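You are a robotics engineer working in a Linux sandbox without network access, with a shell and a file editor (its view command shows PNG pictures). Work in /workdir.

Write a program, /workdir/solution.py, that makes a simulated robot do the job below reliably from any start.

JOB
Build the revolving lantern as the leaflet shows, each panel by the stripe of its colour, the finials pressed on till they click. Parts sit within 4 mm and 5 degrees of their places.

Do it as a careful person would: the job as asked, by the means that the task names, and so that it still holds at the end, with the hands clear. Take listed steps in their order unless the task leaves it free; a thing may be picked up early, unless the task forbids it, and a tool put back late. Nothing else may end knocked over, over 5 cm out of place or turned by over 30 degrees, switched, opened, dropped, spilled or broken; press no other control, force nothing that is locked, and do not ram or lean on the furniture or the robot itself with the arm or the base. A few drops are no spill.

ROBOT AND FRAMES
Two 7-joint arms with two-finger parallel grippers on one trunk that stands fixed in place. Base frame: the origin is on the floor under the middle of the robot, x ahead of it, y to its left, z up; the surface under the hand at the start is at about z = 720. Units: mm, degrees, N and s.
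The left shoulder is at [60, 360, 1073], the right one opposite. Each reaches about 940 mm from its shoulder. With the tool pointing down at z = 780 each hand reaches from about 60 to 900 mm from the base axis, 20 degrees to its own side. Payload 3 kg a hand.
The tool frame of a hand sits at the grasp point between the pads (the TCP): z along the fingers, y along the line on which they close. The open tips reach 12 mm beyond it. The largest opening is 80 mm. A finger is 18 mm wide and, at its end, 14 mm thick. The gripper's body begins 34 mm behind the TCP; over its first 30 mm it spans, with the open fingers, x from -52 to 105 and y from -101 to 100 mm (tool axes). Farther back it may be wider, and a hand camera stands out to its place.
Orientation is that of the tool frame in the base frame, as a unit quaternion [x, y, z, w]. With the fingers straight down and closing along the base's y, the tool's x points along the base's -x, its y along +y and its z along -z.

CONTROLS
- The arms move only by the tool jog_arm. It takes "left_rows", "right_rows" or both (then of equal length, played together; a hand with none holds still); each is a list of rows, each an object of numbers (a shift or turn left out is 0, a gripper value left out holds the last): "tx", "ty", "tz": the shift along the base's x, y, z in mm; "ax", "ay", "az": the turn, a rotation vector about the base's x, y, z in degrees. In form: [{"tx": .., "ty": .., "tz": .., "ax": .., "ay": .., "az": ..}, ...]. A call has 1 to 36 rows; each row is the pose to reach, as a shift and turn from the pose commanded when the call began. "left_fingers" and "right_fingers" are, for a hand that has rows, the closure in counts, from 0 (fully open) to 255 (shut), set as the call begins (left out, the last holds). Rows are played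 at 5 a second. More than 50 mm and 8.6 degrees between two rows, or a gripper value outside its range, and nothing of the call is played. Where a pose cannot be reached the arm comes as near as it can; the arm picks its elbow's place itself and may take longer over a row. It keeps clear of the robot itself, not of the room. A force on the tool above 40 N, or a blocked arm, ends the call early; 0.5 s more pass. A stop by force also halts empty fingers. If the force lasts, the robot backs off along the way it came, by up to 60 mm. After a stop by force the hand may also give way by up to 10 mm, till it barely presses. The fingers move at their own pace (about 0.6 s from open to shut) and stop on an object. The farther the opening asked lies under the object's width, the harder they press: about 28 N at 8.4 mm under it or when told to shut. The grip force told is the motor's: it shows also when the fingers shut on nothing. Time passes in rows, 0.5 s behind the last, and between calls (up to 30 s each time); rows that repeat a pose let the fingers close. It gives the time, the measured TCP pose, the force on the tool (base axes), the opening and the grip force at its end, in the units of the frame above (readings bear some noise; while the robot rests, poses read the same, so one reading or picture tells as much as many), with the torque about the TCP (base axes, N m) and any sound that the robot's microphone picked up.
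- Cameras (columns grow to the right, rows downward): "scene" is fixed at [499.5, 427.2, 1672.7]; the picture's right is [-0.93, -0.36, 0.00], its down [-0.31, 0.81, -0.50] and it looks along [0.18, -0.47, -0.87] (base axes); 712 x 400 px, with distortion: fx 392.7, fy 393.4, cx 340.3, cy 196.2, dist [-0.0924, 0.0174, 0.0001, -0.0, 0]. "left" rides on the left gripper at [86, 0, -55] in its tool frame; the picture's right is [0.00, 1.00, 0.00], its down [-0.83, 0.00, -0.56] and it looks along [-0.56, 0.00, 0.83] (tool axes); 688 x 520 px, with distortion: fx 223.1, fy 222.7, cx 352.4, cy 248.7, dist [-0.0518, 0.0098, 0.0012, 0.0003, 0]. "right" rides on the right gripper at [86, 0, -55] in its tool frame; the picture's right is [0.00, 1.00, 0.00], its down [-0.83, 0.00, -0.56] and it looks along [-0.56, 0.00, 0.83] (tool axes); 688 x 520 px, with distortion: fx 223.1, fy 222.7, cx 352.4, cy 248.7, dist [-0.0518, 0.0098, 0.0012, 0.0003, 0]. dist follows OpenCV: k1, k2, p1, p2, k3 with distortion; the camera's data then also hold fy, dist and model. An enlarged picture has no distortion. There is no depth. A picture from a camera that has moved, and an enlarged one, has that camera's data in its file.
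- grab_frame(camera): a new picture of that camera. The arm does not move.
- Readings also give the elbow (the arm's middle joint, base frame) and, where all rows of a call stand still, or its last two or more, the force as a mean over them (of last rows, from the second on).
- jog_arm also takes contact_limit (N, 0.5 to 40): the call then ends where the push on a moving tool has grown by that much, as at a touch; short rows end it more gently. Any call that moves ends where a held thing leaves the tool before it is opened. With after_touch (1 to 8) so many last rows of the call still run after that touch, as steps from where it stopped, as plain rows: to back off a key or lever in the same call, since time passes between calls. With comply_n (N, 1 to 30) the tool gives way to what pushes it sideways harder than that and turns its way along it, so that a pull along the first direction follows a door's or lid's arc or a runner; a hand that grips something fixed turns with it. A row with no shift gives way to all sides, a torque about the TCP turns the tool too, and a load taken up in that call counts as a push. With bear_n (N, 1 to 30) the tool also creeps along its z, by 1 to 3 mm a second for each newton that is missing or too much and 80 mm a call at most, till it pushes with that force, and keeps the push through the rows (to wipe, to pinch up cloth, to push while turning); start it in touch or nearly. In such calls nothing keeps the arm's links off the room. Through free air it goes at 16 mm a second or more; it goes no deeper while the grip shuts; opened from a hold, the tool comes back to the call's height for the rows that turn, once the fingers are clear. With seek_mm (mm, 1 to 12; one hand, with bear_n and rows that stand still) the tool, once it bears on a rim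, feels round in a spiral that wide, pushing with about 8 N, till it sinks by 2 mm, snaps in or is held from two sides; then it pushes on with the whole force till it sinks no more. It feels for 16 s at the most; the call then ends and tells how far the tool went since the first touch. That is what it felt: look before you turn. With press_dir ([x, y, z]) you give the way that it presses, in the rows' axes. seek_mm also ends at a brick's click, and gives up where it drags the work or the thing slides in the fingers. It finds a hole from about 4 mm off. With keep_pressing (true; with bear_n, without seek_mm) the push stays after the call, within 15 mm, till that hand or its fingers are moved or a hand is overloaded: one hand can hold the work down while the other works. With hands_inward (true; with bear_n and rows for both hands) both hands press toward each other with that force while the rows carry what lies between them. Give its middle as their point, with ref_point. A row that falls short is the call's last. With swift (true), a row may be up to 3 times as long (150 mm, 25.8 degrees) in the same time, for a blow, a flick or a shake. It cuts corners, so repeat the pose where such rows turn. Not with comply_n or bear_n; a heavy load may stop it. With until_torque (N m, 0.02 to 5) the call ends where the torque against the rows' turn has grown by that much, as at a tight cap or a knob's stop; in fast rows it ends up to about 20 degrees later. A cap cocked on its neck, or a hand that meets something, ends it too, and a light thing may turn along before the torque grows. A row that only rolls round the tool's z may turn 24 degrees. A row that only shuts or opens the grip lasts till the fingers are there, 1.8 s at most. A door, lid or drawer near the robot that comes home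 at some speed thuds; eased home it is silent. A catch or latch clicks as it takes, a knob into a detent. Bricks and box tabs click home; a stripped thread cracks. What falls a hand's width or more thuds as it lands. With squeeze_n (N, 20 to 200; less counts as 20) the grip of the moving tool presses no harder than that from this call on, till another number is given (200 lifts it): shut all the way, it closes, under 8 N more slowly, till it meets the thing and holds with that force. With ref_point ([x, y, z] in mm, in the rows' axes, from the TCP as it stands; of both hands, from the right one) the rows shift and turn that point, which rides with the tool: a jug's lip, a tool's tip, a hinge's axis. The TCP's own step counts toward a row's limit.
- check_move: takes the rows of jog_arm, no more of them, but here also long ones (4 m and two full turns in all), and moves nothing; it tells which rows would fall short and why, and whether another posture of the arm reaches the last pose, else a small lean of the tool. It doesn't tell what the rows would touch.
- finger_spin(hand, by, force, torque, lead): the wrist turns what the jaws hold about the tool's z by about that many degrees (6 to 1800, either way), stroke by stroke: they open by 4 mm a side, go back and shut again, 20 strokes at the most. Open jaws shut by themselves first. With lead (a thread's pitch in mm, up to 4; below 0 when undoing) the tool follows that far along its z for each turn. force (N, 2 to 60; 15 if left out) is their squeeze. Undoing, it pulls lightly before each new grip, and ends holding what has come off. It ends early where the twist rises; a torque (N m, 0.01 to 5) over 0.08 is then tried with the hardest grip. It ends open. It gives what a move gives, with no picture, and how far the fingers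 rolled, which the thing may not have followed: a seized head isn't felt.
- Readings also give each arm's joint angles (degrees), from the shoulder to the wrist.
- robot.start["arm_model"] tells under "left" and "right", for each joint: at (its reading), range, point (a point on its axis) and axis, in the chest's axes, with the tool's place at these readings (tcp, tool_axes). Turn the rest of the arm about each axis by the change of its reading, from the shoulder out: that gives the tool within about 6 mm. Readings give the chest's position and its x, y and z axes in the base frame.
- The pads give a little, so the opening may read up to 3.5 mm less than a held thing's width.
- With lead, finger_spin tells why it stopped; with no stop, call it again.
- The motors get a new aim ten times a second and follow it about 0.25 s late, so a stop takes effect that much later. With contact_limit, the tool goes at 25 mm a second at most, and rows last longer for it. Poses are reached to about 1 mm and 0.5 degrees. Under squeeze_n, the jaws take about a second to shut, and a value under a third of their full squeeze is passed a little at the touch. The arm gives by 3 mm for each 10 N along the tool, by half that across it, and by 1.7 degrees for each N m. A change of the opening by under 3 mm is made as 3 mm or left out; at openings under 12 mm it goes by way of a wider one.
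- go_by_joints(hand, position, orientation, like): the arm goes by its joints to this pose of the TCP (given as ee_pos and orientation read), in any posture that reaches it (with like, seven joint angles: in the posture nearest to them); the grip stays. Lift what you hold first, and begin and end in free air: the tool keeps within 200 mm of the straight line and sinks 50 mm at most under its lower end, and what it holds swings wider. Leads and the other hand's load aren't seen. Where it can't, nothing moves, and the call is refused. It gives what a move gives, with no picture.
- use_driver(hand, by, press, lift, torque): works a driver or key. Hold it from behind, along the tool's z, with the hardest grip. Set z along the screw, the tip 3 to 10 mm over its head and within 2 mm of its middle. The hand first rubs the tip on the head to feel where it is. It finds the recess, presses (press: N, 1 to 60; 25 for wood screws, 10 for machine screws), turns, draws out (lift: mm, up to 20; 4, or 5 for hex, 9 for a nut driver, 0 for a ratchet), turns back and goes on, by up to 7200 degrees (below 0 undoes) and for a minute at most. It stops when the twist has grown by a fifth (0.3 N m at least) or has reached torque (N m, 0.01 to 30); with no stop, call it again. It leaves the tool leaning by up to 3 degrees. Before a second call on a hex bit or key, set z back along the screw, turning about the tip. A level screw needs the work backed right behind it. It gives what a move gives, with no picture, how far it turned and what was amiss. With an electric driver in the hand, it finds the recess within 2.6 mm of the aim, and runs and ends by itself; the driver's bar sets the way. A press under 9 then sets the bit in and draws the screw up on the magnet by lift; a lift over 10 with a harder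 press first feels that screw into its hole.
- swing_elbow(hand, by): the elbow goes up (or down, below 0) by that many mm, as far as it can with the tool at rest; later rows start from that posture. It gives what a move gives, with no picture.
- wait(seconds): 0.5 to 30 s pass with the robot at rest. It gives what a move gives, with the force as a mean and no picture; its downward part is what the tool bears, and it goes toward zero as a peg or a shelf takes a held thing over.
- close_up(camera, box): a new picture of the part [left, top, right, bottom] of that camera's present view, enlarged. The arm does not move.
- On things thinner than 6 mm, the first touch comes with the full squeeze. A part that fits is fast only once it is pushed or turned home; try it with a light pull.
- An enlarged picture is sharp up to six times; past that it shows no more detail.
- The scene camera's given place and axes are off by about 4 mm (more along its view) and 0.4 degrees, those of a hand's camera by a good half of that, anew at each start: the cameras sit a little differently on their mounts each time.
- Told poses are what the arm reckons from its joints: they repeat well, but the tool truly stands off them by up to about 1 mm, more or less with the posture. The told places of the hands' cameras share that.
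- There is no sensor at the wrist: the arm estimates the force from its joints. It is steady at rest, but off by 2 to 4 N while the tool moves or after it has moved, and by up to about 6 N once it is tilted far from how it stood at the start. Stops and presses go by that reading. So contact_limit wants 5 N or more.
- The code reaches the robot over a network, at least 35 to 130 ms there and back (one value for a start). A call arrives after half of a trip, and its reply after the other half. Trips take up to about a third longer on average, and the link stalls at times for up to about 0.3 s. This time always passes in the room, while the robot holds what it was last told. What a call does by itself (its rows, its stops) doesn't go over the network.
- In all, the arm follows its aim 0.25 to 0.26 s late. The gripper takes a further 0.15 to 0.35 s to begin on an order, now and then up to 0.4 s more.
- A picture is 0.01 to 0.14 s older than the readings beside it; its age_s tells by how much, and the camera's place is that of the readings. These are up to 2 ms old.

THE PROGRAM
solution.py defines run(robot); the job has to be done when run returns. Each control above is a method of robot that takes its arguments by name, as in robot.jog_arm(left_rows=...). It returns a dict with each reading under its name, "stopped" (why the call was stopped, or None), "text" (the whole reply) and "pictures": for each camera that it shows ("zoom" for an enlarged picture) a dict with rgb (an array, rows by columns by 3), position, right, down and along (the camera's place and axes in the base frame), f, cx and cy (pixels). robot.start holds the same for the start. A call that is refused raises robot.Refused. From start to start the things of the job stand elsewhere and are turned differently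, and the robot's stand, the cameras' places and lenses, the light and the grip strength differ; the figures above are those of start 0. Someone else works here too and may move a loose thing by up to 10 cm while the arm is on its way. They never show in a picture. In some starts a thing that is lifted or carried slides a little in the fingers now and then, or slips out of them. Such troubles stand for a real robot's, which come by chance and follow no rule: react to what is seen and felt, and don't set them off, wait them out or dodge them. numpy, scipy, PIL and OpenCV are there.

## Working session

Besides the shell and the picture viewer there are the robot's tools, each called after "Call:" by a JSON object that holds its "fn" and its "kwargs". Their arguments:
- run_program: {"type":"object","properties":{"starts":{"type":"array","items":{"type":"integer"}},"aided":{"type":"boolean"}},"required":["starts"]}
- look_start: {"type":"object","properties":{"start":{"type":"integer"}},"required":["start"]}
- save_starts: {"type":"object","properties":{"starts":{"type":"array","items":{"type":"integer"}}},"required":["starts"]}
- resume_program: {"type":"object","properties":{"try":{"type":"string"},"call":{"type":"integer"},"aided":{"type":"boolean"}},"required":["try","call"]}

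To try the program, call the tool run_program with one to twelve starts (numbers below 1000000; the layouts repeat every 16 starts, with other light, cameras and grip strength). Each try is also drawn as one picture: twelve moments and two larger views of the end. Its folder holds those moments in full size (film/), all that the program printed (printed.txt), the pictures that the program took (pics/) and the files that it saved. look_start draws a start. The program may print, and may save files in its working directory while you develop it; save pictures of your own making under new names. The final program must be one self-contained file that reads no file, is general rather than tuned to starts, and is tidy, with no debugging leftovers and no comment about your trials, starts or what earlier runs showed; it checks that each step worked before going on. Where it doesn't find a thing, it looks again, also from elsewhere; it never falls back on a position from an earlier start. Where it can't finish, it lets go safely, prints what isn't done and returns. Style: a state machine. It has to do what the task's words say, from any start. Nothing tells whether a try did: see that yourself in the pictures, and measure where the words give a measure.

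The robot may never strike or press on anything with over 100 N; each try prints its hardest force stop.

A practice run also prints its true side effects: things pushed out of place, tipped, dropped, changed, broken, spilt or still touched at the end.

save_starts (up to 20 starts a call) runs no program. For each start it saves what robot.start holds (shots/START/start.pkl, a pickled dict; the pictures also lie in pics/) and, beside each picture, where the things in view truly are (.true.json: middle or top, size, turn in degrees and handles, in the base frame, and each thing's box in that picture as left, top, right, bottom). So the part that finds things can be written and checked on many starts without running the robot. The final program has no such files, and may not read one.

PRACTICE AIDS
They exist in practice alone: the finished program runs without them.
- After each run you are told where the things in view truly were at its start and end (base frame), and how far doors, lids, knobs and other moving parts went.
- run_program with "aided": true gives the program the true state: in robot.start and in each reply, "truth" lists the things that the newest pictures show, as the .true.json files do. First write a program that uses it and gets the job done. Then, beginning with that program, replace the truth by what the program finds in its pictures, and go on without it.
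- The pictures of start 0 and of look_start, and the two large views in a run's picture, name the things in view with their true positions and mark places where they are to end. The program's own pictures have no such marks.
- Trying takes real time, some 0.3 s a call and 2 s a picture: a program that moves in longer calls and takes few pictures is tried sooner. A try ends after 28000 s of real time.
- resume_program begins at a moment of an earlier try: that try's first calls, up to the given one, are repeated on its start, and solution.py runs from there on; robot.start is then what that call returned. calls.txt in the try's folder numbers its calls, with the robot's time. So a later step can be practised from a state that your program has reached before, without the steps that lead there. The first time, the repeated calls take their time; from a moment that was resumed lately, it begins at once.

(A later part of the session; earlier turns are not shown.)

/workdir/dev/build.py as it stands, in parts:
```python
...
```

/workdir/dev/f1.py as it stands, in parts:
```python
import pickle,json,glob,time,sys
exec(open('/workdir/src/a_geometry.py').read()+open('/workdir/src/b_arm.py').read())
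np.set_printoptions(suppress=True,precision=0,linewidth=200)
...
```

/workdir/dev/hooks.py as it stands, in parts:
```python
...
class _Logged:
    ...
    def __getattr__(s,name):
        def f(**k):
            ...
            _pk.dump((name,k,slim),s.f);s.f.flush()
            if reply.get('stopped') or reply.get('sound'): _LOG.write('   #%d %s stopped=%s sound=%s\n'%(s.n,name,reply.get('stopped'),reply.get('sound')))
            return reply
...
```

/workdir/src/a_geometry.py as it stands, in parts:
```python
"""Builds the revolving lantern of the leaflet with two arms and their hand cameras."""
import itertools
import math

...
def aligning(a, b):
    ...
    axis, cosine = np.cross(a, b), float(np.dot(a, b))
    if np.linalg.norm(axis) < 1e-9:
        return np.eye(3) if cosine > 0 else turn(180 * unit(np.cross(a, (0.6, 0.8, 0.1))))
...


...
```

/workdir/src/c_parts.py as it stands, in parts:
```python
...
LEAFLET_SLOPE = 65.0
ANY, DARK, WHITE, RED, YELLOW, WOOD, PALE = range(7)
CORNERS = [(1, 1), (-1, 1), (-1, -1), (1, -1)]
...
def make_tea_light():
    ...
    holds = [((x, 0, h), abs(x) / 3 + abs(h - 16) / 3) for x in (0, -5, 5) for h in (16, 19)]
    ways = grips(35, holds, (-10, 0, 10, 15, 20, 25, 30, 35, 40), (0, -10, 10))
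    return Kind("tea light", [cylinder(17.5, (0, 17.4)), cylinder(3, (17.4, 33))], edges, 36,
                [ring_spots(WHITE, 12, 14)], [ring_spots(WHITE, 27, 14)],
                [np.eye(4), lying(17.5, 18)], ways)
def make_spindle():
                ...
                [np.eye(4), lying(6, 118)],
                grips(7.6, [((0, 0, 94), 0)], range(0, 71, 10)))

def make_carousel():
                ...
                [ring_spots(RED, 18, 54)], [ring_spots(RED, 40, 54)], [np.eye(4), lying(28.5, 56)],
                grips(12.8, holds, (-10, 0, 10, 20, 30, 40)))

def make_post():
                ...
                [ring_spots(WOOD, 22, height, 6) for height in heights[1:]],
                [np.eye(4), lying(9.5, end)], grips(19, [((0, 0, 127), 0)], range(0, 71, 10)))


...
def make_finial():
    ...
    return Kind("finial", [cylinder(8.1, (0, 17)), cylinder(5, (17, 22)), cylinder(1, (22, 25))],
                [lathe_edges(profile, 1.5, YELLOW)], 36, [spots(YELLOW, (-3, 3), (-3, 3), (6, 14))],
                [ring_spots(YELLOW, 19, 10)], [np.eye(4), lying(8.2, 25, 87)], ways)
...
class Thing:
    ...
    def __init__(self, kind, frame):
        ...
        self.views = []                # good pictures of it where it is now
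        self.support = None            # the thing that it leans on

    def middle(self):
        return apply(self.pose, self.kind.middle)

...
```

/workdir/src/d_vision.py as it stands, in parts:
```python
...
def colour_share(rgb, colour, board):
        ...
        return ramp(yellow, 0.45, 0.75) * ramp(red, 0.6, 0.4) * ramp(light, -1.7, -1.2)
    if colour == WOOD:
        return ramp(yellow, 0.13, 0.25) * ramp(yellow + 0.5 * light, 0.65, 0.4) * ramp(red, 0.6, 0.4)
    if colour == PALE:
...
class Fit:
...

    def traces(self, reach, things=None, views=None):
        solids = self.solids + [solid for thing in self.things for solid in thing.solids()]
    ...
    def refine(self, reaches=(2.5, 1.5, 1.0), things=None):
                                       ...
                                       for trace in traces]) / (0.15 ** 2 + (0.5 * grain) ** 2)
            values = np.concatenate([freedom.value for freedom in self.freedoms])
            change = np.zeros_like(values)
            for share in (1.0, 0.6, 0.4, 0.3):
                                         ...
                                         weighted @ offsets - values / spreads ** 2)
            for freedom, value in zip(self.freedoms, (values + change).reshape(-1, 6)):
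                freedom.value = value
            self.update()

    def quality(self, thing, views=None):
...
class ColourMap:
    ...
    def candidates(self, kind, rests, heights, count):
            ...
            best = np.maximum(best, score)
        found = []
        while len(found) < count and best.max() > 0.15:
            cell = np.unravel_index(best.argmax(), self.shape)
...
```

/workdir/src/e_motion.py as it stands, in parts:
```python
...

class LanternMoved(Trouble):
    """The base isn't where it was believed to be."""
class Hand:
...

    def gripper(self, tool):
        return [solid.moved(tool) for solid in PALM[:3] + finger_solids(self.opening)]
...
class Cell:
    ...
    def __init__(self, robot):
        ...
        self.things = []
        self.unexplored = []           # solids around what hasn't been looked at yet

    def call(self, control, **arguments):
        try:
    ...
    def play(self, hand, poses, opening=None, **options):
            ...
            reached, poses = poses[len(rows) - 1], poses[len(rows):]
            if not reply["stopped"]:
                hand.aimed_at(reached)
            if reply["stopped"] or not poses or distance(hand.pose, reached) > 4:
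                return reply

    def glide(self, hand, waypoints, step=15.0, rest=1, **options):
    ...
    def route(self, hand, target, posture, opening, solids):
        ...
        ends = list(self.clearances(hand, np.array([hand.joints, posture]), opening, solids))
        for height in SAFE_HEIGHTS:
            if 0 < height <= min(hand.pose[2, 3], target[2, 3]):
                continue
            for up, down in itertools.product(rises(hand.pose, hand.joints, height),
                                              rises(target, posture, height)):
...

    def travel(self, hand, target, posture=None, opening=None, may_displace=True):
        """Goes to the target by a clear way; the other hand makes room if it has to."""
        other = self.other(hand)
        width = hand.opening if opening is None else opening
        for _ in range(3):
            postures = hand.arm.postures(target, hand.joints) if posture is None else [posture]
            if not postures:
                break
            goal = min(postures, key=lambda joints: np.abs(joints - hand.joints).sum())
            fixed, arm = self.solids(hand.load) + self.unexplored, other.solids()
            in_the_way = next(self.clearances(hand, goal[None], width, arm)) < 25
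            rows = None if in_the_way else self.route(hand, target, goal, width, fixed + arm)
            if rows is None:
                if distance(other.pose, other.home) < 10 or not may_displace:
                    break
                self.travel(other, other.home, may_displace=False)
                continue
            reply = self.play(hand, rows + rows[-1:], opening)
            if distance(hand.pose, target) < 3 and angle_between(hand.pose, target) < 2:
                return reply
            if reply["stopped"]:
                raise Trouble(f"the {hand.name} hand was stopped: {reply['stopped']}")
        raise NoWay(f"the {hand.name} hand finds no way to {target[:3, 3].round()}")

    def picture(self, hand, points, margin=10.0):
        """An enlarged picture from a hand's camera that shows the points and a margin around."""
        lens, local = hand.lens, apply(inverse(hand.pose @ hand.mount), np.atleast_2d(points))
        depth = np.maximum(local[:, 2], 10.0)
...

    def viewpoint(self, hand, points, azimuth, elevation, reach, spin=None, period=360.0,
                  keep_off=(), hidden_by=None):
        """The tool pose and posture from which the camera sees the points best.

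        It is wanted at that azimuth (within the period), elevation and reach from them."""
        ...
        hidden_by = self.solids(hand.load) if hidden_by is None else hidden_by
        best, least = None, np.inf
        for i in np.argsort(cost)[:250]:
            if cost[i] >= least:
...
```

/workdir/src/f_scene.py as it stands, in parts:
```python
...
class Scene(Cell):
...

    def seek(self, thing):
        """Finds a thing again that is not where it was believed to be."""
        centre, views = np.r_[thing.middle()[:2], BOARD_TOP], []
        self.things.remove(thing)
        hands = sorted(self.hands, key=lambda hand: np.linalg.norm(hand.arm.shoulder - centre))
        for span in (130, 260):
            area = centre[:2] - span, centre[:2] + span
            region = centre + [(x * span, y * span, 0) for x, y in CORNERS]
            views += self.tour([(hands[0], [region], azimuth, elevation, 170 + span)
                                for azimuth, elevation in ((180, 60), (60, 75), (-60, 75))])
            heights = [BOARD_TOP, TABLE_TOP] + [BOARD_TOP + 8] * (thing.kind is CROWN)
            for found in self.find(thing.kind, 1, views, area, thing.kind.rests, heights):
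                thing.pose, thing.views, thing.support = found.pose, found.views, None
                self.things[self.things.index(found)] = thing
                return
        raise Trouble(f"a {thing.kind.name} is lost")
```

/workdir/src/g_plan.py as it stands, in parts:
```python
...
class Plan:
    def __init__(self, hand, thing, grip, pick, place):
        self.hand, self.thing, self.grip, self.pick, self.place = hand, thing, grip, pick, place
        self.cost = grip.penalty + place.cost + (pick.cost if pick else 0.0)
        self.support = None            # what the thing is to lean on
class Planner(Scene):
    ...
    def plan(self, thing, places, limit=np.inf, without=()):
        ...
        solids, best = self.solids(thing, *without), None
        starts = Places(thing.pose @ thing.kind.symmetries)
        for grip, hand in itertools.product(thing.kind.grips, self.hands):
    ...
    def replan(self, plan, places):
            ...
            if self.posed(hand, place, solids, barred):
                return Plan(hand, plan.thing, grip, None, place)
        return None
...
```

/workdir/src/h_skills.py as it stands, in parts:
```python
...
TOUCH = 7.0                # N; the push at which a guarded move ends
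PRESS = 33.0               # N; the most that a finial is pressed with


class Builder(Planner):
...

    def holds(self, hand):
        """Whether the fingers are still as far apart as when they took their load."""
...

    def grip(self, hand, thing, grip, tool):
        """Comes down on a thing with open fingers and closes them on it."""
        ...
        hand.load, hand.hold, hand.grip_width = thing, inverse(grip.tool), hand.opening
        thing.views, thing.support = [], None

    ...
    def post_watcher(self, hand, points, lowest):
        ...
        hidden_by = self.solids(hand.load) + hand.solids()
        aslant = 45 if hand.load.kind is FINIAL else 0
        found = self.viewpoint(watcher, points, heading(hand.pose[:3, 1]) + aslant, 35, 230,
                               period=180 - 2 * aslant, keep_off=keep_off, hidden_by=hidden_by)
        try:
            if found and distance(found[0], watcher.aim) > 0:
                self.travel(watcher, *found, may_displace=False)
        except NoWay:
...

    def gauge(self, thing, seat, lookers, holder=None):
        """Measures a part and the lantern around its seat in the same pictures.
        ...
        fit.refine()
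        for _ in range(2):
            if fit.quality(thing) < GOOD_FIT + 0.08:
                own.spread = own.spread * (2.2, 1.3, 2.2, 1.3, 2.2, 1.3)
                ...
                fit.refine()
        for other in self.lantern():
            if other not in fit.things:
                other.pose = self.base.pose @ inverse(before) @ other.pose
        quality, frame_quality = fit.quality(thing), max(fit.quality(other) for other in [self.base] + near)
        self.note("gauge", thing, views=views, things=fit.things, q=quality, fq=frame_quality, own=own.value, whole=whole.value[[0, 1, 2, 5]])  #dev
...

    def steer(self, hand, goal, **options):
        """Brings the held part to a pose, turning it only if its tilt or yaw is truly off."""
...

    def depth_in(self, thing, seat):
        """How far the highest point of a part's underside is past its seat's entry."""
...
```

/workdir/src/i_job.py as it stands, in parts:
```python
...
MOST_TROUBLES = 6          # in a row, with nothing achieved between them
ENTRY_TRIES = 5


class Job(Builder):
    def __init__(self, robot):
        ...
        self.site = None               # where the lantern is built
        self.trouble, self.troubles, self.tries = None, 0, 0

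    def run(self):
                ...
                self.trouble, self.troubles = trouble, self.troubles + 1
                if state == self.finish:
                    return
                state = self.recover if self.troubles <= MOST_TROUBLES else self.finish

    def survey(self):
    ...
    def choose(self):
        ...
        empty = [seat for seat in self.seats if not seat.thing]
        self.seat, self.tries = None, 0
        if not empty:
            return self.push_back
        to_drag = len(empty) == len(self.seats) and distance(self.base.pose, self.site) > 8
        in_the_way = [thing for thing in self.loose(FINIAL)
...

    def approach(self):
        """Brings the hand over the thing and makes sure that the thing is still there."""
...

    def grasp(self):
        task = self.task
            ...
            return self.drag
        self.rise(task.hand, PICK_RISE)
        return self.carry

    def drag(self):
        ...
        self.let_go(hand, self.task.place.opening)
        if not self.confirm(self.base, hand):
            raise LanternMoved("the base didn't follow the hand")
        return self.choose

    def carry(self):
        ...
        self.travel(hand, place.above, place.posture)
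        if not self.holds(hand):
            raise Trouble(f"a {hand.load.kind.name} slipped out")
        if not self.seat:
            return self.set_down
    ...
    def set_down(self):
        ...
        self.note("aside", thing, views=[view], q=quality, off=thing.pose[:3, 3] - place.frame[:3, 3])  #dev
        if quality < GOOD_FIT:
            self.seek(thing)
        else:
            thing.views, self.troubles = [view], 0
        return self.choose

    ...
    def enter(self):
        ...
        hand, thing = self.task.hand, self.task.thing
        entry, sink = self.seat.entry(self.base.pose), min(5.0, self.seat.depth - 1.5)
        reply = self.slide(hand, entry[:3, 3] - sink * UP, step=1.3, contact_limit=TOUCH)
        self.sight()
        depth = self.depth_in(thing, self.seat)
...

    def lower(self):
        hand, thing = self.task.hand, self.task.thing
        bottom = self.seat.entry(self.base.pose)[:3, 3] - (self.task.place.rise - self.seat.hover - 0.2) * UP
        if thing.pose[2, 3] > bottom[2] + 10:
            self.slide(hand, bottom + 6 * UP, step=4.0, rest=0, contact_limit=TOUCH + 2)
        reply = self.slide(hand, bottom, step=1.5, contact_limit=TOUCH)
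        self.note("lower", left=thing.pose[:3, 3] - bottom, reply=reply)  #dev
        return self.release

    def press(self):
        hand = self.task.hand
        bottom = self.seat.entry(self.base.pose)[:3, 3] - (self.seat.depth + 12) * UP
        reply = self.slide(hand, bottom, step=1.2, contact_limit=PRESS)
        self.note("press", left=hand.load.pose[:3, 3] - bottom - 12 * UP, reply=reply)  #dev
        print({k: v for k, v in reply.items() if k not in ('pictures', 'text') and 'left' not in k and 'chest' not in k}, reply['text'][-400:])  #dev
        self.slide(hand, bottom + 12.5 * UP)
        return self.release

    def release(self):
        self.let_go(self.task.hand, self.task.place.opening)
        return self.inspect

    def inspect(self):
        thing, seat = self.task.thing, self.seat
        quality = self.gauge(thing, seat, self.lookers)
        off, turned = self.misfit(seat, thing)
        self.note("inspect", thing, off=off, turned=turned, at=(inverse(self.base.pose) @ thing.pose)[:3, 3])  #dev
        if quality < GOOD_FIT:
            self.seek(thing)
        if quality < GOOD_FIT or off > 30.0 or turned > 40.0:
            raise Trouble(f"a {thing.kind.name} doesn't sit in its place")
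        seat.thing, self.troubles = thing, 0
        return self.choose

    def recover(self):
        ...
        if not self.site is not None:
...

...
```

```bash
cd /workdir && cat > /tmp/ed.py <<'E'
def sub(f,a,b):
    f='/workdir/src/'+f;s=open(f).read();assert s.count(a)==1,(f,a,s.count(a));open(f,'w').write(s.replace(a,b))
def block(f,a,z,b):
    """replaces from a up to (not including) z"""
    f='/workdir/src/'+f;s=open(f).read();assert s.count(a)==1,(f,a,s.count(a));i=s.index(a);j=s.index(z,i+1) if z else len(s);open(f,'w').write(s[:i]+b+s[j:])
E
cp /tmp/ed.py dev/ed.py; cat > /tmp/b.py <<'E'
exec(open('/workdir/dev/ed.py').read())
# colours
sub('c_parts.py',"ANY, DARK, WHITE, RED, YELLOW, WOOD, PALE = range(7)","ANY, DARK, WHITE, RED, YELLOW, GOLD, WOOD, PALE = range(8)")
sub('c_parts.py',"[lathe_edges(profile, 1.5, YELLOW)]","[lathe_edges(profile, 1.5, GOLD)]")
sub('d_vision.py',"    if colour == WOOD:\n","    if colour == GOLD:\n        return ramp(yellow, 0.35, 0.65)\n    if colour == WOOD:\n")
# grips for things that have fallen over
sub('c_parts.py',"""    ways = grips(35, holds, (-10, 0, 10, 15, 20, 25, 30, 35, 40), (0, -10, 10))
""","""    ways = grips(35, holds, (-10, 0, 10, 15, 20, 25, 30, 35, 40), (0, -10, 10))
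    ways += grips(35, [((x, 0, 12), 4) for x in (0, -4)], (45, 55, 65))
""")
sub('c_parts.py',"grips(7.6, [((0, 0, 94), 0)], range(0, 71, 10)))","grips(7.6, [((0, 0, 94), 0), ((-6.5, 0, 94), 6)], range(0, 71, 10)))")
sub('c_parts.py',"grips(12.8, holds, (-10, 0, 10, 20, 30, 40)))","grips(12.8, holds, range(-10, 61, 10)))")
sub('c_parts.py',"""[np.eye(4), lying(9.5, end)], grips(19, [((0, 0, 127), 0)], range(0, 71, 10)))""","""[np.eye(4), lying(9.5, end)],
                grips(19, [((0, 0, 127), 0), ((-4, 0, 127), 4)], range(0, 71, 10)))""")
sub('c_parts.py',"""        self.support = None            # the thing that it leans on
""","""        self.support = None            # the thing that it leans on
        self.sunk = 0.0                # how far it has to be lifted to come free
        self.in_doubt = False          # whether it may be somewhere else
""")
# motion
sub('e_motion.py',"import" if 0 else '''class LanternMoved(Trouble):''','''class Slipped(Trouble):
    """A thing has left the fingers."""


class LanternMoved(Trouble):''')
sub('e_motion.py',"""    def gripper(self, tool):""",'''    def holds(self):
        """Whether the fingers are still as far apart as when they took their load."""
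        return self.opening > self.grip_width - min(4.0, 0.6 * self.grip_width)

    def gripper(self, tool):''')
sub('e_motion.py',"""            if not reply["stopped"]:
                hand.aimed_at(reached)
""","""            if not reply["stopped"]:
                hand.aimed_at(reached)
            if hand.load and opening is None and not hand.holds():
                raise Slipped(f"a {hand.load.kind.name} has slipped out of the fingers")
""")
sub('e_motion.py',"""            if 0 < height <= min(hand.pose[2, 3], target[2, 3]):
                continue
""","""            if 0 < height <= lowest or (height < SAFE_HEIGHTS[1] > lowest and afar):
                continue
""")
sub('e_motion.py',"""        for height in SAFE_HEIGHTS:
""","""        lowest, afar = min(hand.pose[2, 3], target[2, 3]), distance(hand.pose, target) > 70
        for height in SAFE_HEIGHTS:
""")
block('e_motion.py',"    def travel(self","    def picture(",'''    def travel(self, hand, target, posture=None, opening=None, may_displace=True):
        """Goes to the target by a clear way. The other hand makes room, or this one goes round."""
        other = self.other(hand)
        width = hand.opening if opening is None else opening
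        for _ in range(4):
            postures = hand.arm.postures(target, hand.joints) if posture is None else [posture]
            if not postures:
                break
            goal = min(postures, key=lambda joints: np.abs(joints - hand.joints).sum())
            fixed, arm = self.solids(hand.load) + self.unexplored, other.solids()
            in_the_way = next(self.clearances(hand, goal[None], width, arm)) < 18
            rows = None if in_the_way else self.route(hand, target, goal, width, fixed + arm)
            if rows:
                reply = self.play(hand, rows + rows[-1:], opening)
                if distance(hand.pose, target) < 3 and angle_between(hand.pose, target) < 2:
                    return
                if reply["stopped"]:
                    raise Trouble(f"the {hand.name} hand was stopped: {reply['stopped']}")
            elif may_displace and distance(other.pose, other.home) > 10:
                self.travel(other, other.home, may_displace=False)
            elif not in_the_way and target is not hand.home and distance(hand.pose, hand.home) > 10:
                self.travel(hand, hand.home, may_displace=False)
            else:
                break
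        raise NoWay(f"the {hand.name} hand finds no way to {target[:3, 3].round()}")

''')
sub('e_motion.py','''    def viewpoint(self, hand, points, azimuth, elevation, reach, spin=None, period=360.0,
                  keep_off=(), hidden_by=None):
        """The tool pose and posture from which the camera sees the points best.
''','''    def viewpoints(self, hand, points, azimuth, elevation, reach, spin=None, period=360.0,
                   keep_off=(), hidden_by=None):
        """Tool poses and postures from which the camera sees the points, the best first.
''')
block('e_motion.py',"        best, least = None, np.inf\n",None,'''        waiting = [(cost[i], False, i) for i in np.argsort(cost)[:500] if np.isfinite(cost[i])]
        while waiting:
            total, rated, i = heapq.heappop(waiting)
            if not rated:
                blocked = hidden(cameras[i][:3, 3], points, hidden_by + hand.gripper(tools[i]), -0.6)
                heapq.heappush(waiting, (total + 12 * blocked.mean(), True, i))
            elif least_gap(apply(tools[i], PALM_SKIN[::3]), solids) >= 20:
                for posture in hand.arm.postures(tools[i], hand.joints) if i else [hand.joints]:
                    if next(self.clearances(hand, posture[None], hand.opening, solids)) > 20:
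                        yield tools[i], posture
                        break

    def face(self, hand, points, *wishes, may_displace=True, **more):
        """Brings a hand's camera to a good view of the points, and tells whether it could."""
        for tool, posture in itertools.islice(self.viewpoints(hand, points, *wishes, **more), 6):
            try:
                if distance(tool, hand.aim) > 0:
                    self.travel(hand, tool, posture, may_displace=may_displace)
                return True
            except NoWay:
                continue
        return False
''')
sub('a_geometry.py',"import itertools\n","import heapq\nimport itertools\n")
# fit
sub('d_vision.py',"""    def traces(self, reach""",'''    def values(self):
        return np.concatenate([freedom.value for freedom in self.freedoms])

    def adopt(self, values):
        for freedom, value in zip(self.freedoms, values.reshape(-1, 6)):
            freedom.value = value
        self.update()

    def traces(self, reach''')
sub('d_vision.py',"""            values = np.concatenate([freedom.value for freedom in self.freedoms])
            change""","""            values = self.values()
            change""")
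sub('d_vision.py',"""            for freedom, value in zip(self.freedoms, (values + change).reshape(-1, 6)):
                freedom.value = value
            self.update()
""","""            self.adopt(values + change)
""")
# scene
block('f_scene.py',"    def seek(self",None,'''    def seek(self, thing):
        """Finds a thing again that is not where it was believed to be, looking ever wider."""
        centre, views = np.r_[thing.middle()[:2], BOARD_TOP], []
        hands = sorted(self.hands, key=lambda hand: np.linalg.norm(hand.arm.shoulder - centre))
        heights = [BOARD_TOP, TABLE_TOP] + [BOARD_TOP + 8] * (thing.kind is CROWN)
        self.things.remove(thing)
        self.unexplored = [cylinder(100 + thing.kind.radius, (0, thing.kind.top[2])).moved(pose(centre))]
        found = []
        try:
            for span, hand in ((130, hands[0]), (260, hands[0]), (260, hands[1]), (450, hands[0])):
                region = centre + [(x * span, y * span, 0) for x, y in CORNERS]
                core = centre + (region - centre) * 90 / span
                views += self.tour([(hand, [core, region], azimuth + span / 4, elevation, 190 + span / 2)
                                    for azimuth, elevation in ((150, 60), (40, 75), (-90, 65))])
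                area = centre[:2] - span, centre[:2] + span
                found = self.find(thing.kind, 1, views, area, thing.kind.rests, heights)
                if found:
                    vars(thing).update(vars(self.things.pop()))
                    return
        finally:
            self.things.append(thing)
            self.unexplored = []
        raise Trouble(f"a {thing.kind.name} is lost")
''')
sub('f_scene.py',"        found = []\n        try:","        try:")
sub('f_scene.py',"""                found = self.find(thing.kind, 1, views, area, thing.kind.rests, heights)
                if found:
""","""                if self.find(thing.kind, 1, views, area, thing.kind.rests, heights):
""")
sub('g_plan.py',"starts = Places(thing.pose @ thing.kind.symmetries)","starts = Places(thing.pose @ thing.kind.symmetries, rises=max(PICK_RISE, thing.sunk + 12))")
# skills
block('h_skills.py',"    def holds(self","    def grip(","")
sub('h_skills.py',"thing.views, thing.support = [], None","thing.views, thing.support, thing.sunk = [], None, 0.0")
block('h_skills.py',"        aslant = 45","    def gauge(",'''        aslant = 45 if hand.load.kind is FINIAL else 0
        found = self.face(watcher, points, heading(hand.pose[:3, 1]) + aslant, 35, 230, may_displace=False,
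                          period=180 - 2 * aslant, keep_off=keep_off, hidden_by=hidden_by)
        return [hand, watcher] if found else [hand]

''')
block('h_skills.py',"        for _ in range(2):\n            if fit.quality","        for other in self.lantern():",'''        quality, values = fit.quality(thing), fit.values()
        for _ in range(2):
            if quality < GOOD_FIT + 0.1:
                own.spread = own.spread * (2.2, 1.3, 2.2, 1.3, 2.8, 1.3)
                for reach in (16.0, 7.0):
                    fit.search(own, reach, [thing])
                fit.refine()
                if fit.quality(thing) > max(quality + 0.1, GOOD_FIT):
                    quality, values = fit.quality(thing), fit.values()
                fit.adopt(values)
''')
sub('h_skills.py',"        quality, frame_quality = fit.quality(thing), max(","        frame_quality = max(")
sub('h_skills.py',"""    def steer(self""",'''    def find_lantern(self):
        """Finds the base anew, and takes it that the parts on it have moved along."""
        before, parts = self.base.pose, self.lantern()[1:]
        hand = min(self.hands, key=lambda hand: (hand.load is not None, abs(hand.arm.shoulder[1] - before[1, 3])))
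        top = self.region((-80, 80), (-80, 80), BASE_HEIGHT)
        views = self.tour([(hand, [top], azimuth, 45, 300) for azimuth in (180, 180 - 55 * hand.arm.side)])
        if not views or self.measure(self.base, views, (4, 4, 0.3, 0.05, 0.05, 2), (14.0, 5.0)) < GOOD_FIT:
            self.base.pose = before
            self.seek(self.base)
        self.base.pose, self.base.in_doubt = BASE.twin(self.base.pose, before), False
        for part in parts:
            part.pose = self.base.pose @ inverse(before) @ part.pose

    def steer(self''')
E
python /tmp/b.py && cat > /tmp/c.py <<'E'
exec(open('/workdir/dev/ed.py').read())
sub('i_job.py',"ENTRY_TRIES = 5\n","""MOST_FETCHES = 90
ENTRY_TRIES = 5
PUSHER = pose((-91.8, 0, 25), tool_rotation(0, 30))     # the tool with its tips at the base's side
""")
sub('i_job.py',"self.trouble, self.troubles, self.tries = None, 0, 0","self.trouble = None\n        self.troubles = self.tries = self.fetches = 0")
sub('i_job.py',"""                if state == self.finish:
                    return
                state = self.recover if self.troubles <= MOST_TROUBLES else self.finish
""","""                state = self.recover if self.troubles <= MOST_TROUBLES else self.finish
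""")
sub('i_job.py',"""        self.seat, self.tries = None, 0
        if not empty:
            return self.push_back
""","""        self.task, self.seat, self.tries = None, None, 0
        if any(thing.in_doubt for thing in self.things):
            return self.look_again
        if not empty or self.fetches > MOST_FETCHES:
            return self.push_back
""")
block('i_job.py',"    def approach(self","    def grasp(",'''    def look_again(self):
        """Finds the things whose places are in doubt."""
        if self.base.in_doubt:
            self.find_lantern()
            if len(self.lantern()) == 1 and distance(self.base.pose, self.site) > DRAGS[-1]:
                self.origin = self.base.pose
                self.site = self.best_site()
        for thing in [thing for thing in self.things if thing.in_doubt]:
            self.seek(thing)
        return self.choose

    def approach(self):
        """Brings the hand over the thing and makes sure that the thing is still there."""
        hand, thing, pick = self.task.hand, self.task.thing, self.task.pick
        self.note("task", thing, plan=self.task)  #dev
        self.fetches += 1
        self.travel(hand, pick.above, pick.posture, pick.opening)
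        thing.in_doubt = not self.confirm(thing, hand)
        tool = thing.kind.twin(thing.pose, pick.frame) @ self.task.grip.tool
        if thing.in_doubt or distance(tool, pick.tool) > 3.5 or angle_between(tool, pick.tool) > 4:
            thing.views = []
            return self.choose
        pick.tool = tool
        return self.grasp

''')
sub('i_job.py',"""        self.rise(task.hand, PICK_RISE)
        return self.carry""","""        self.rise(task.hand, task.pick.rise)
        return self.carry""")
sub('i_job.py',"""        if not self.confirm(self.base, hand):
            raise LanternMoved("the base didn't follow the hand")
        return self.choose""","""        self.base.in_doubt = True
        return self.choose""")
sub('i_job.py',"""        if not self.holds(hand):
            raise Trouble(f"a {hand.load.kind.name} slipped out")
""","")
sub('i_job.py',"""        if quality < GOOD_FIT:
            self.seek(thing)
        else:
            thing.views, self.troubles = [view], 0
""","""        thing.views, thing.in_doubt = [view], quality < GOOD_FIT
""")
block('i_job.py',"    def lower(self",None,'''    def lower(self):
        """Lowers the part to the bottom of its seat; where it sticks, it is eased and set right."""
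        hand, thing = self.task.hand, self.task.thing
        way_in = self.task.place.rise - self.seat.hover - 0.2
        for force in (TOUCH, TOUCH + 3, TOUCH + 6):
            bottom = self.seat.entry(self.base.pose)[:3, 3] - way_in * UP
            if thing.pose[2, 3] > bottom[2] + 10:
                self.slide(hand, bottom + 6 * UP, step=4.0, rest=0, contact_limit=force + 2)
            if thing.pose[2, 3] < bottom[2] + 12:
                self.slide(hand, bottom, step=1.5, contact_limit=force)
            self.note("lower", left=thing.pose[:3, 3] - bottom)  #dev
            if thing.pose[2, 3] < bottom[2] + 3:
                return self.release
            self.rise(hand, 2.0, UP)
            self.sight()
            entry = self.seat.entry(self.base.pose)
            self.steer(hand, shifted(entry, (thing.pose[2, 3] - entry[2, 3]) * UP), contact_limit=force)
        raise Trouble(f"a {thing.kind.name} sticks in its seat")

    def press(self):
        """Presses a finial home. If it doesn't click, the finger tips bear on it from above."""
        hand, thing = self.task.hand, self.task.thing
        rest = self.seat.depth - self.depth_in(thing, self.seat)
        clicked = self.push_down(hand, rest + 6)
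        self.note("press", clicked=clicked, depth=self.depth_in(thing, self.seat))  #dev
        self.let_go(hand, self.task.place.opening)
        if not clicked:
            seated = self.seat.entry(self.base.pose)[:3, 3] - self.seat.depth * UP
            tips = pose(seated + FINIAL.top + 15 * UP, hand.aim[:3, :3]) @ pose(-FINGER_TIP * UP)
            self.glide(hand, [shifted(tips, 15 * UP), tips], opening=4.0, contact_limit=TOUCH)
            clicked = self.push_down(hand, 22)
            self.rise(hand, 25, UP)
        if not clicked:
            return self.inspect
        thing.pose = shifted(self.seat.entry(self.base.pose), -self.seat.depth * UP)
        self.seat.thing, self.troubles = thing, 0
        return self.choose

    def release(self):
        self.let_go(self.task.hand, self.task.place.opening)
        return self.inspect

    def inspect(self):
        """Makes sure that the part sits in its place, by a second look if the first leaves doubt."""
        thing, seat, hand = self.task.thing, self.seat, self.task.hand
        for last_look in (False, True):
            quality = self.gauge(thing, seat, self.lookers)
            off, turned = self.misfit(seat, thing)
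            self.note("inspect", thing, off=off, turned=turned, at=(inverse(self.base.pose) @ thing.pose)[:3, 3])  #dev
            if quality > GOOD_FIT - 0.1 and off < PLACE_SHIFT and turned < PLACE_TURN:
                seat.thing, self.troubles = thing, 0
                return self.choose
            if not last_look:
                self.face(hand, thing.skin()[::8], heading(hand.pose[:3, 0]), 35, 220, may_displace=False)
        thing.sunk, thing.in_doubt = self.depth_in(thing, seat) + seat.hover, quality < GOOD_FIT - 0.1
        self.task = None
        raise Trouble(f"a {thing.kind.name} doesn't sit in its place")

    def get_clear(self):
        """Lifts the working hand out of where it was working."""
        hand, task = self.task.hand, self.task
        if hand.load and (not hand.holds() or hand.load is self.base):
            self.set_fingers(hand, task.place.opening)
            hand.load = None
        near = [stance.above[2, 3] for stance in (task.pick, task.place)
                if stance and np.linalg.norm((stance.above - hand.pose)[:2, 3]) < 25]
        self.rise(hand, max([10.0] + [height - hand.pose[2, 3] for height in near]), UP)

    def recover(self):
        """Gets clear after a trouble, and goes on with what is in the hand or looks again."""
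        if self.site is None:
            return self.survey
        if not self.task:
            return self.choose
        self.get_clear()
        hand, self.tries = self.task.hand, 0
        if isinstance(self.trouble, LanternMoved):
            self.find_lantern()
        if not hand.load:
            self.task.thing.in_doubt = not isinstance(self.trouble, NoWay)
            return self.choose
        places = (self.seat_places(self.seat, self.base.pose) if self.seat
                  else Places(self.task.place.frame @ hand.load.kind.symmetries))
        plan = self.replan(self.task, places)
        if not plan or self.troubles % 3 == 0:
            plan, self.seat = self.replan(self.task, self.way_back()), None
        if not plan:
            raise Trouble(f"there is no place for the {hand.load.kind.name} in the hand")
        self.task = plan
        return self.carry

    def way_back(self):
        """The place that the thing in the hand was taken from."""
        return Places(self.task.pick.frame @ self.task.thing.kind.symmetries, rises=self.task.pick.rise)

    def push_back(self):
        """Pushes the lantern, by the near side of its base, to where the base stood at first."""
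        self.task, forward = None, self.origin[:3, 0]
        hand = self.left if self.base.pose[1, 3] > 0 else self.right
        tool = pose(self.base.pose[:3, 3], self.origin[:3, :3]) @ PUSHER
        for short in (4.0, 0.0, 0.0):
            way = (self.origin - self.base.pose)[:3, 3] * (1, 1, 0)
            self.note("push", way=way, yaw=yaw_of(self.base.pose) - yaw_of(self.origin))  #dev
            ahead = way @ forward
            if ahead < 1.5:
                break
            self.travel(hand, shifted(tool, -25 * forward), opening=FULL_OPENING)
            self.glide(hand, [shifted(tool, -2 * forward)], step=6.0, rest=0, contact_limit=25)
            aside = np.clip(way - ahead * forward, -0.4 * ahead, 0.4 * ahead)
            self.glide(hand, [shifted(tool, (ahead - min(short, ahead / 2)) * forward + aside)],
                       step=3.0, contact_limit=25)
            for thing in self.lantern():
                thing.pose = shifted(thing.pose, (hand.aim - tool)[:3, 3] * (1, 1, 0))
            tool = hand.aim
            self.glide(hand, [shifted(tool, -25 * forward)])
            self.find_lantern()
        return self.finish

    def finish(self):
        """Puts back what is still held, takes the hands away and tells what isn't done."""
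        for hand in sorted(self.hands, key=lambda hand: hand.load is None):
            try:
                if hand.load:
                    self.get_clear()
                plan = hand.load and self.replan(self.task, self.way_back())
                if plan:
                    self.travel(hand, plan.place.above, plan.place.posture)
                if hand.load:
                    self.glide(hand, [shifted(hand.aim, -300 * UP)], step=4.0, contact_limit=TOUCH)
                    self.let_go(hand, self.task.place.opening)
                self.travel(hand, hand.home)
            except Trouble as trouble:
                print(f"Trouble: {trouble}.")
        missing = [seat.kind.name for seat in self.seats if not seat.thing]
        print("Not in place: " + ", ".join(missing) + "." if missing else "The lantern is built.")


def run(robot):
    Job(robot).run()
''')
sub('g_plan.py',"return Plan(hand, plan.thing, grip, None, place)","return Plan(hand, plan.thing, grip, plan.pick, place)")
sub('g_plan.py',"self.cost = grip.penalty + place.cost + (pick.cost if pick else 0.0)","self.cost = grip.penalty + pick.cost + place.cost")
sub('i_job.py',"if stance and np.linalg","if np.linalg")
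sub('h_skills.py',"PRESS = 33.0               # N; the most that a finial is pressed with\n","PRESS = 33.0               # N; the most that a finial is pressed with\nPLACE_SHIFT, PLACE_TURN = 4.0, 5.0\n")
sub('h_skills.py',"    def depth_in(self",'''    def push_down(self, hand, by):
        """Presses down by so much at most, and tells whether a click was heard."""
        reply = self.glide(hand, [shifted(hand.aim, -by * UP)], step=1.2, contact_limit=PRESS)
        return any(sound in str(reply.get("heard")) for sound in ("snap", "click"))

    def depth_in(self''')
E
python /tmp/c.py; sed -i "s/reply.get('sound')/reply.get('heard')/g; s/stopped=%s sound=%s/stopped=%.70s heard=%s/" dev/hooks.py; python dev/build.py dev dev/resume.py
```

```text
2304 lines
```

Call:
{"fn": "resume_program", "kwargs": {"try": "014_start12", "call": 432}}

```text
start 12: the program ran to its end; ended at 961 s after 122 calls; force stops 0; side effects: none; picture: runs/016_start12/film.png
truly, at the start (base frame, mm): lantern post middle [615.0, 170.0, 811.0], turned -90.0 degrees; red lantern panel middle [782.0, -405.0, 791.0], turned -90.0 degrees; lantern post middle [615.0, 120.0, 811.0], turned -90.0 degrees; yellow lantern panel middle [717.0, -405.0, 791.0], turned -90.0 degrees; lantern post middle [615.0, 70.0, 811.0], turned -90.0 degrees; red lantern panel middle [717.0, -542.0, 791.0], turned -90.0 degrees; lantern post middle [615.0, 20.0, 811.0], turned -90.0 degrees; yellow lantern panel middle [782.0, -542.0, 791.0], turned -90.0 degrees; battery tea light middle [562.0, -120.0, 749.0], turned 178.0 degrees; battery tea light middle [548.0, -239.0, 744.0], turned -28.0 degrees; lantern spindle middle [615.0, 220.0, 791.0], turned -90.0 degrees; carp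 carousel middle [838.0, -402.0, 766.0], turned -161.0 degrees; lantern crown middle [760.0, 90.0, 744.0], turned -90.0 degrees; gilt finial middle [637.0, -118.0, 741.0], turned -148.0 degrees; gilt finial middle [610.0, -150.0, 744.0], turned -90.0 degrees; gilt finial middle [649.0, -222.0, 741.0], turned 175.0 degrees
truly, at the end (base frame, mm): lantern post middle [702.0, -122.0, 819.0], turned -180.0 degrees; red lantern panel middle [702.0, -179.0, 819.0], turned 90.0 degrees; lantern post middle [818.0, -238.0, 819.0], turned 180.0 degrees; yellow lantern panel middle [761.0, -123.0, 819.0], turned 0.0 degrees; lantern post middle [702.0, -238.0, 819.0], turned -90.0 degrees; red lantern panel middle [818.0, -180.0, 819.0], turned 90.0 degrees; lantern post middle [818.0, -122.0, 819.0], turned 180.0 degrees; yellow lantern panel middle [761.0, -237.0, 819.0], turned 0.0 degrees; carp carousel middle [759.0, -179.0, 838.0], turned -143.0 degrees; lantern crown middle [759.0, -179.0, 884.0], turned 180.0 degrees; gilt finial middle [702.0, -122.0, 901.0], turned -89.0 degrees; gilt finial middle [818.0, -122.0, 902.0], turned -96.0 degrees; gilt finial middle [703.0, -238.0, 902.0], turned 40.0 degrees; gilt finial middle [818.0, -238.0, 902.0], turned 117.0 degrees
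The lantern is built.
```

```bash
cd /workdir && cut -c1-170 runs/016_start12/log.txt | grep -v confirm
```

```text
#432 task finial [-150.3   29.9   12.5] tilt 1 right c0.7 to [ 58.1  58.5 155.4] tilt 0 z [ 1.5  0.8 -9.9] [ 1.6  0.6 -9.8] t=0 real=0 cpu=1
#436 grip width 16.40 off [-0.  -0.1 -0.1]
#441 gauge q 0.78 fq 0.75 own [-1.2  2.   1.1 -0.7  1.4  0. ] whole [-1.1  0.4  0.9 -0.1]
#444 gauge q 0.80 fq 0.75 own [-0.  -0.3 -0.3  0.2  0.4 -0. ] whole [ 0.2 -0.3 -0.2  0. ]
#447 lined off [-0.2  0.7  1.5] turn [ 0.3 -0.3  0. ]
#450 gauge q 0.80 fq 0.72 own [ 0.3  0.  -0.3 -0.  -0.   0.1] whole [-0.2  0.2  0.1  0. ]
#450 enter depth 5.20 F [-0.1  4.1 -0.3]
#451 press clicked False depth 8.40
#458 gauge q 0.79 fq 0.71 own [-0.3 -0.1  0.   0.1  2.5 -0.3] whole [ 0.6  0.2 -0.1 -0.1]
#458 inspect off 1.63 turned 2.36 at [ 58.5  57.  156.9]
#458 task finial [-184.2  130.4   12.3] tilt 0 right c0.6 to [ 57.6 -57.1 156.4] tilt 0 z [ -0.   0. -10.] [  0.  -0. -10.] t=789 real=48 cpu=2
#463 grip width 16.20 off [ 0.6 -0.3  0.7]
#472 gauge q 0.81 fq 0.78 own [-0.6  1.6  1.8  0.2  1.9  0.2] whole [ 0.4 -0.1  0.1 -0.2]
#475 gauge q 0.86 fq 0.77 own [-0.4  0.2 -0.2  0.1  1.1 -0. ] whole [ 0.2 -0.  -0.2 -0.1]
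#478 lined off [-0.   0.6  0.8] turn [-0.1 -0.3  0. ]
#481 gauge q 0.84 fq 0.74 own [-0.1 -0.2  0.4 -0.8  0.4  0.3] whole [ 0.1  0.1 -0.1  0. ]
#481 enter depth 5.04 F [0.7 3.  0.4]
#482 press clicked False depth 8.98
#489 gauge q 0.78 fq 0.75 own [-0.   0.  -0.3  0.4  0.9 -0.2] whole [-0.2 -0.1  0.1  0.1]
#489 inspect off 1.73 turned 1.69 at [ 58.6 -58.3 157.4]
#489 task finial [-184.1 -131.1   12.3] tilt 0 right c0.4 to [-57.8  59.  155.8] tilt 0 z [ -0.  -0. -10.] [  0.  -0. -10.] t=839 real=128 cpu=4
#493 grip width 16.20 off [0.3 0.  0.2]
#509 gauge q 0.78 fq 0.69 own [-1.4  1.5  1.3  0.6  1.6  0.1] whole [ 0.  -0.5 -0.5  0.1]
#512 gauge q 0.77 fq 0.69 own [ 0.3 -0.1 -0.4 -0.6  0.5 -0.2] whole [ 0.  -0.4  0.1 -0. ]
#515 lined off [-0.6  0.7  1.4] turn [-0.2  0.1 -0. ]
#518 gauge q 0.76 fq 0.65 own [ 0.1  0.3  0.4 -0.3 -0.   0.2] whole [ 0.2  0.2 -0.1  0.1]
#518 enter depth 5.22 F [ 1.   1.9 -0.3]
#519 press clicked False depth 8.83
   #523 jog_arm stopped=None heard=snap
#524 task finial [-63.1 401.6  12.4] tilt 0 left c4.7 to [-57.4 -57.7 155.7] tilt 0 z [ 3.8 -3.3 -8.7] [ 3.9 -3.2 -8.6] t=903 real=226 cpu=8
#529 grip width 16.40 off [-0.4  0.3 -0.2]
#535 gauge q 0.71 fq 0.76 own [-2.4  0.8  1.1  0.4 -0.8 -0.9] whole [ 0.5 -1.1 -0.   0.1]
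#538 gauge q 0.76 fq 0.74 own [ 0.3 -0.1 -0.6  0.7 -0.4 -0.7] whole [0.1 0.5 0.1 0.1]
#541 lined off [ 0.  -0.2  1.2] turn [ 0.1 -0.1  0. ]
#544 gauge q 0.76 fq 0.68 own [ 0.4 -0.3 -0.1 -0.3 -0.3  0.5] whole [-0.   0.5  0.1  0. ]
#544 enter depth 5.39 F [ 2.1 -0.2  2. ]
#545 press clicked False depth 8.63
#552 gauge q 0.78 fq 0.78 own [ 0.9  0.5  0.1  0.   0.8 -0.6] whole [-0.9 -0.2 -0.1  0. ]
#552 inspect off 2.17 turned 0.12 at [-57.3 -58.1 158. ]
#552 push_back
#552 push way [-0.7  0.1  0. ] yaw 0.25
#552 finish
#554 PRINT The lantern is built.
end t=961 real=323 cpu=10
```

View /workdir/runs/016_start12/film.png

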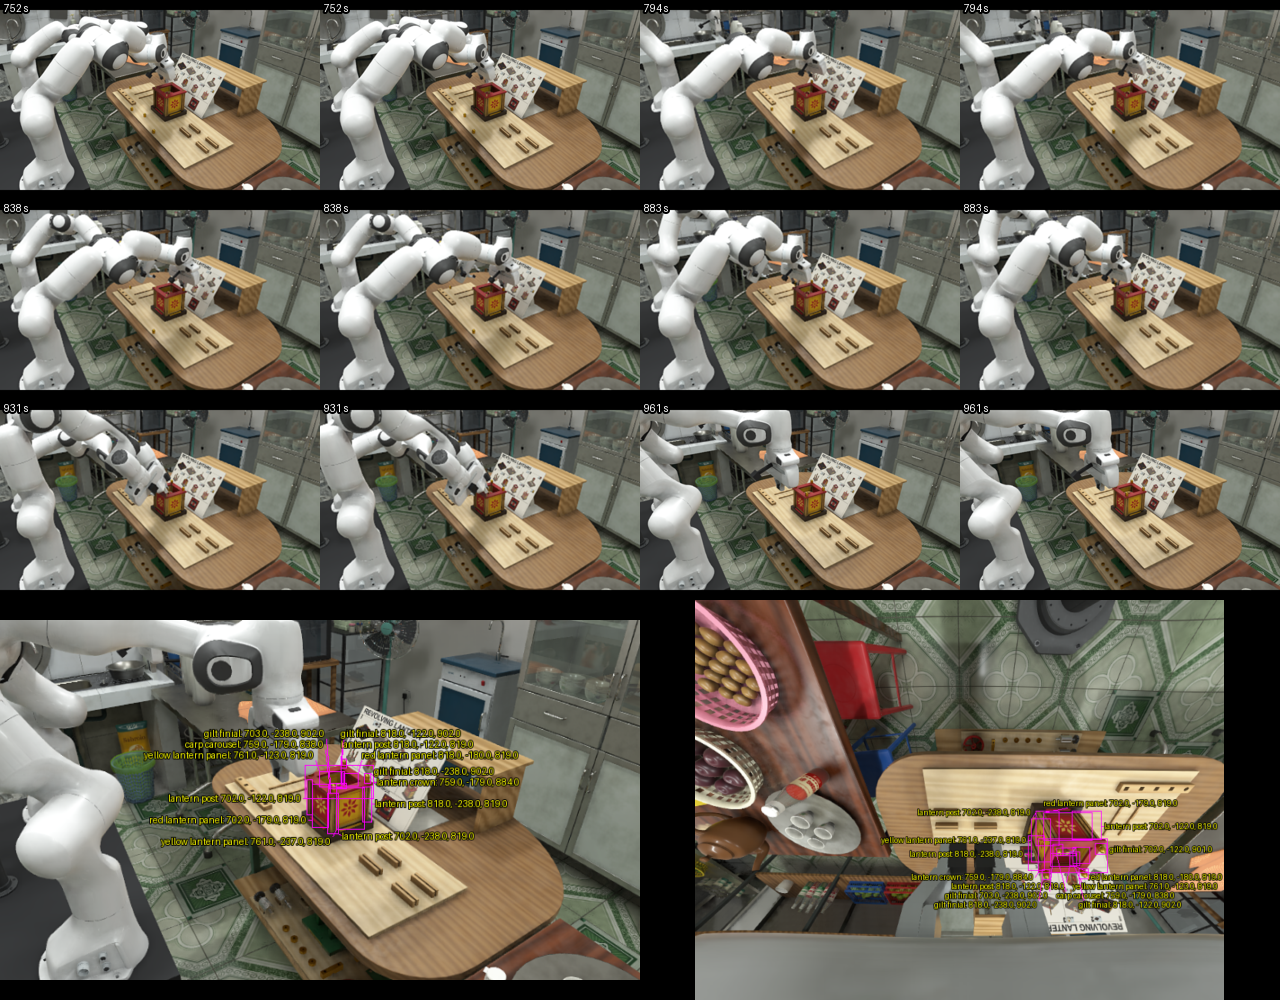

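```bash
cd /workdir && python - <<'E'
exec(open('dev/replay.py').read())
r=records('016_start12')[1:]
for i in (451,452,455,482,486,519,523,545,549):
    nm,k,rep=r[i-433]
    if nm!='jog_arm':continue
    h='right' if 'right_rows' in k else 'left';prev=[x[2] for x in r[:i-433] if h+'_ee_pos' in x[2]][-1]
    print(i,len(k[h+'_rows']),[round(k[h+'_rows'][-1][a],1) for a in('tx','ty','tz')],k.get('contact_limit'),rep.get('heard'),np.array(rep[h+'_ee_pos'])-prev[h+'_ee_pos'],rep[h+'_ee_pos'][2],rep[h+'_ft_force'],rep['stopped'])
E
```

```text
451 10 [0.0, 0.0, -10.8] 33.0 None [ 0.8  0.2 -3.2] 907.3 [-1.3, 3.5, 11.4] None
452 1 [0.0, 0.0, 0.0] None None [-0.1  0.1 -0.7] 906.6 [0.2, 4.7, 1.4] None
455 20 [0.0, 0.0, -22.0] 33.0 None [  0.9  -0.3 -14.8] 925.3 [0.5, 2.4, 12.8] None
482 11 [0.0, 0.0, -11.0] 33.0 None [ 0.6  0.3 -3.9] 908.3 [0.7, 3.4, 11.5] None
486 20 [0.0, 0.0, -22.0] 33.0 None [  0.   -0.1 -13.7] 925.7 [-0.4, 2.6, 12.9] None
519 10 [0.0, 0.0, -10.8] 33.0 None [ 1.   0.6 -3.7] 906.9 [-0.5, 2.1, 13.4] None
523 20 [0.0, 0.0, -22.0] 33.0 snap [  1.4   1.2 -13.3] 925.1 [-0.2, 4.2, 15.7] None
545 10 [0.0, 0.0, -10.6] 33.0 None [-0.2 -0.1 -3.3] 905.5 [0.8, -0.1, 10.7] None
549 20 [0.0, 0.0, -22.0] 33.0 None [  0.1  -1.3 -15.3] 922.0 [1.3, -0.5, 9.2] None
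```

```bash
cd /workdir && cat > /tmp/c.py <<'E'
exec(open('/workdir/dev/ed.py').read())
sub('e_motion.py',"""        for hand in self.hands:
            if hand.name + "_ee_pos" in reply:""","""        self.heard += str(reply.get("heard") or "")
        for hand in self.hands:
            if hand.name + "_ee_pos" in reply:""")
sub('e_motion.py',"""hasn't been looked at yet
""","""hasn't been looked at yet
        self.heard = ""
""")
block('h_skills.py',"    def push_down(","    def depth_in(",'''    def push_down(self, hand, by):
        """Presses down by so much at most, and tells whether a click has been heard."""
        self.glide(hand, [shifted(hand.aim, -by * UP)], step=1.5, rest=2, contact_limit=PRESS)
        return "snap" in self.heard or "click" in self.heard

''')
sub('h_skills.py',"PLACE_SHIFT, PLACE_TURN","PRESS_TRAVEL = 16.0        # beyond the touch; the arm gives by so much under a firm push\nPLACE_SHIFT, PLACE_TURN")
block('i_job.py',"        clicked = self.push_down(hand, rest + 6)","    def release(",'''        clicked = self.push_down(hand, rest + PRESS_TRAVEL - 1) or self.push_down(hand, PRESS_TRAVEL + 4)
        self.note("press", clicked=clicked, depth=self.depth_in(thing, self.seat))  #dev
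        self.let_go(hand, self.task.place.opening)
        thing.pose = shifted(self.seat.entry(self.base.pose), -self.seat.depth * UP)
        if not clicked:
            tips = pose(apply(thing.pose, FINIAL.top), hand.aim[:3, :3]) @ pose(-FINGER_TIP * UP)
            self.glide(hand, [shifted(tips, 25 * UP), shifted(tips, 8 * UP)], opening=4.0, contact_limit=TOUCH)
            clicked = self.push_down(hand, 8 + PRESS_TRAVEL + 3)
            self.rise(hand, PICK_RISE, UP)
        if not clicked:
            print("A finial was pressed hard, but no click was heard.")
            return self.inspect
        self.seat.thing, self.troubles = thing, 0
        return self.choose

''')
sub('i_job.py',"""        entry, sink = self.seat.entry(self.base.pose), min(5.0, self.seat.depth - 1.5)
""","""        entry, sink = self.seat.entry(self.base.pose), min(5.0, self.seat.depth - 1.5)
        self.heard = ""
""")
E
python /tmp/c.py; python dev/build.py dev; cat > dev/sum.py <<'E'
# python dev/sum.py 017 [-v] : short report of the runs with that number
import glob,sys,re,os
for d in sorted(glob.glob(f'/workdir/runs/{sys.argv[1]}*')):
    if not os.path.exists(d+'/log.txt'):continue
    L=open(d+'/log.txt').read().splitlines();print('==',os.path.basename(d),L[-1][:90]);task='';ins=[];q=[]
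    for l in L:
        w=l.split()
        if len(w)<2:continue
        show=False
        if w[1]=='task':task=re.sub(r' z \[.*','',l);show='tilt 12' in task or w[2]=='base' or float(re.search(r' c([\d.]+)',l)[1])>14
        elif w[1]=='inspect':ins.append((float(w[3]),float(w[5])));show=ins[-1][0]>3.5 or ins[-1][1]>4.5
        elif w[1]=='gauge':q.append(float(w[3]));own=[float(x) for x in re.search(r'own \[(.*?)\]',l)[1].split()];show=float(w[3])<.45 or float(w[5])<.5 or max(map(abs,own))>4.5
        elif w[1]=='confirm':m=[float(x) for x in re.search(r'moved \[(.*?)\]',l)[1].split()];show=float(w[3])<.45 or max(map(abs,m))>3
        elif w[1]=='enter':show=float(w[3])<2.5
        elif w[1]=='lower':m=[float(x) for x in re.search(r'left \[(.*?)\]',l)[1].split()];show=m[2]>2.5
        elif w[1]=='aside':show=float(re.search(r' q ([\d.]+)',l)[1])<.5
        elif w[1]=='press':show='False' in l
        elif w[1] in('PRINT','push','unblock'):show=True
        elif w[1]=='jog_arm':show='heard=snap' not in l and ('heard=None' not in l or 'as much as' not in l and 'changed by' not in l)
        elif w[1]=='find':show=bool(task)
        if show:
            if task and w[1]!='task':print(' ',re.sub(r'\s+',' ',task))
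            print('  ' if w[1]=='task' else '    ',re.sub(r'\s+',' ',task if w[1]=='task' else l)[:170]);task=' ' if w[1]!='task' or show else task
            if task==' ':task=type('S',(str,),{'__bool__':lambda s:False})('') if 0 else ''
    if ins:print('   tasks',sum(' task ' in l for l in L),'snaps',sum('heard=snap' in l for l in L),'max off %.1f turned %.1f'%(max(i[0] for i in ins),max(i[1] for i in ins)),'min q %.2f'%min(q))
E
(while true; do free -m | sed -n 2p >> /tmp/mem.log; sleep 60; done) > /dev/null 2>&1 &
```

```text
2296 lines
```

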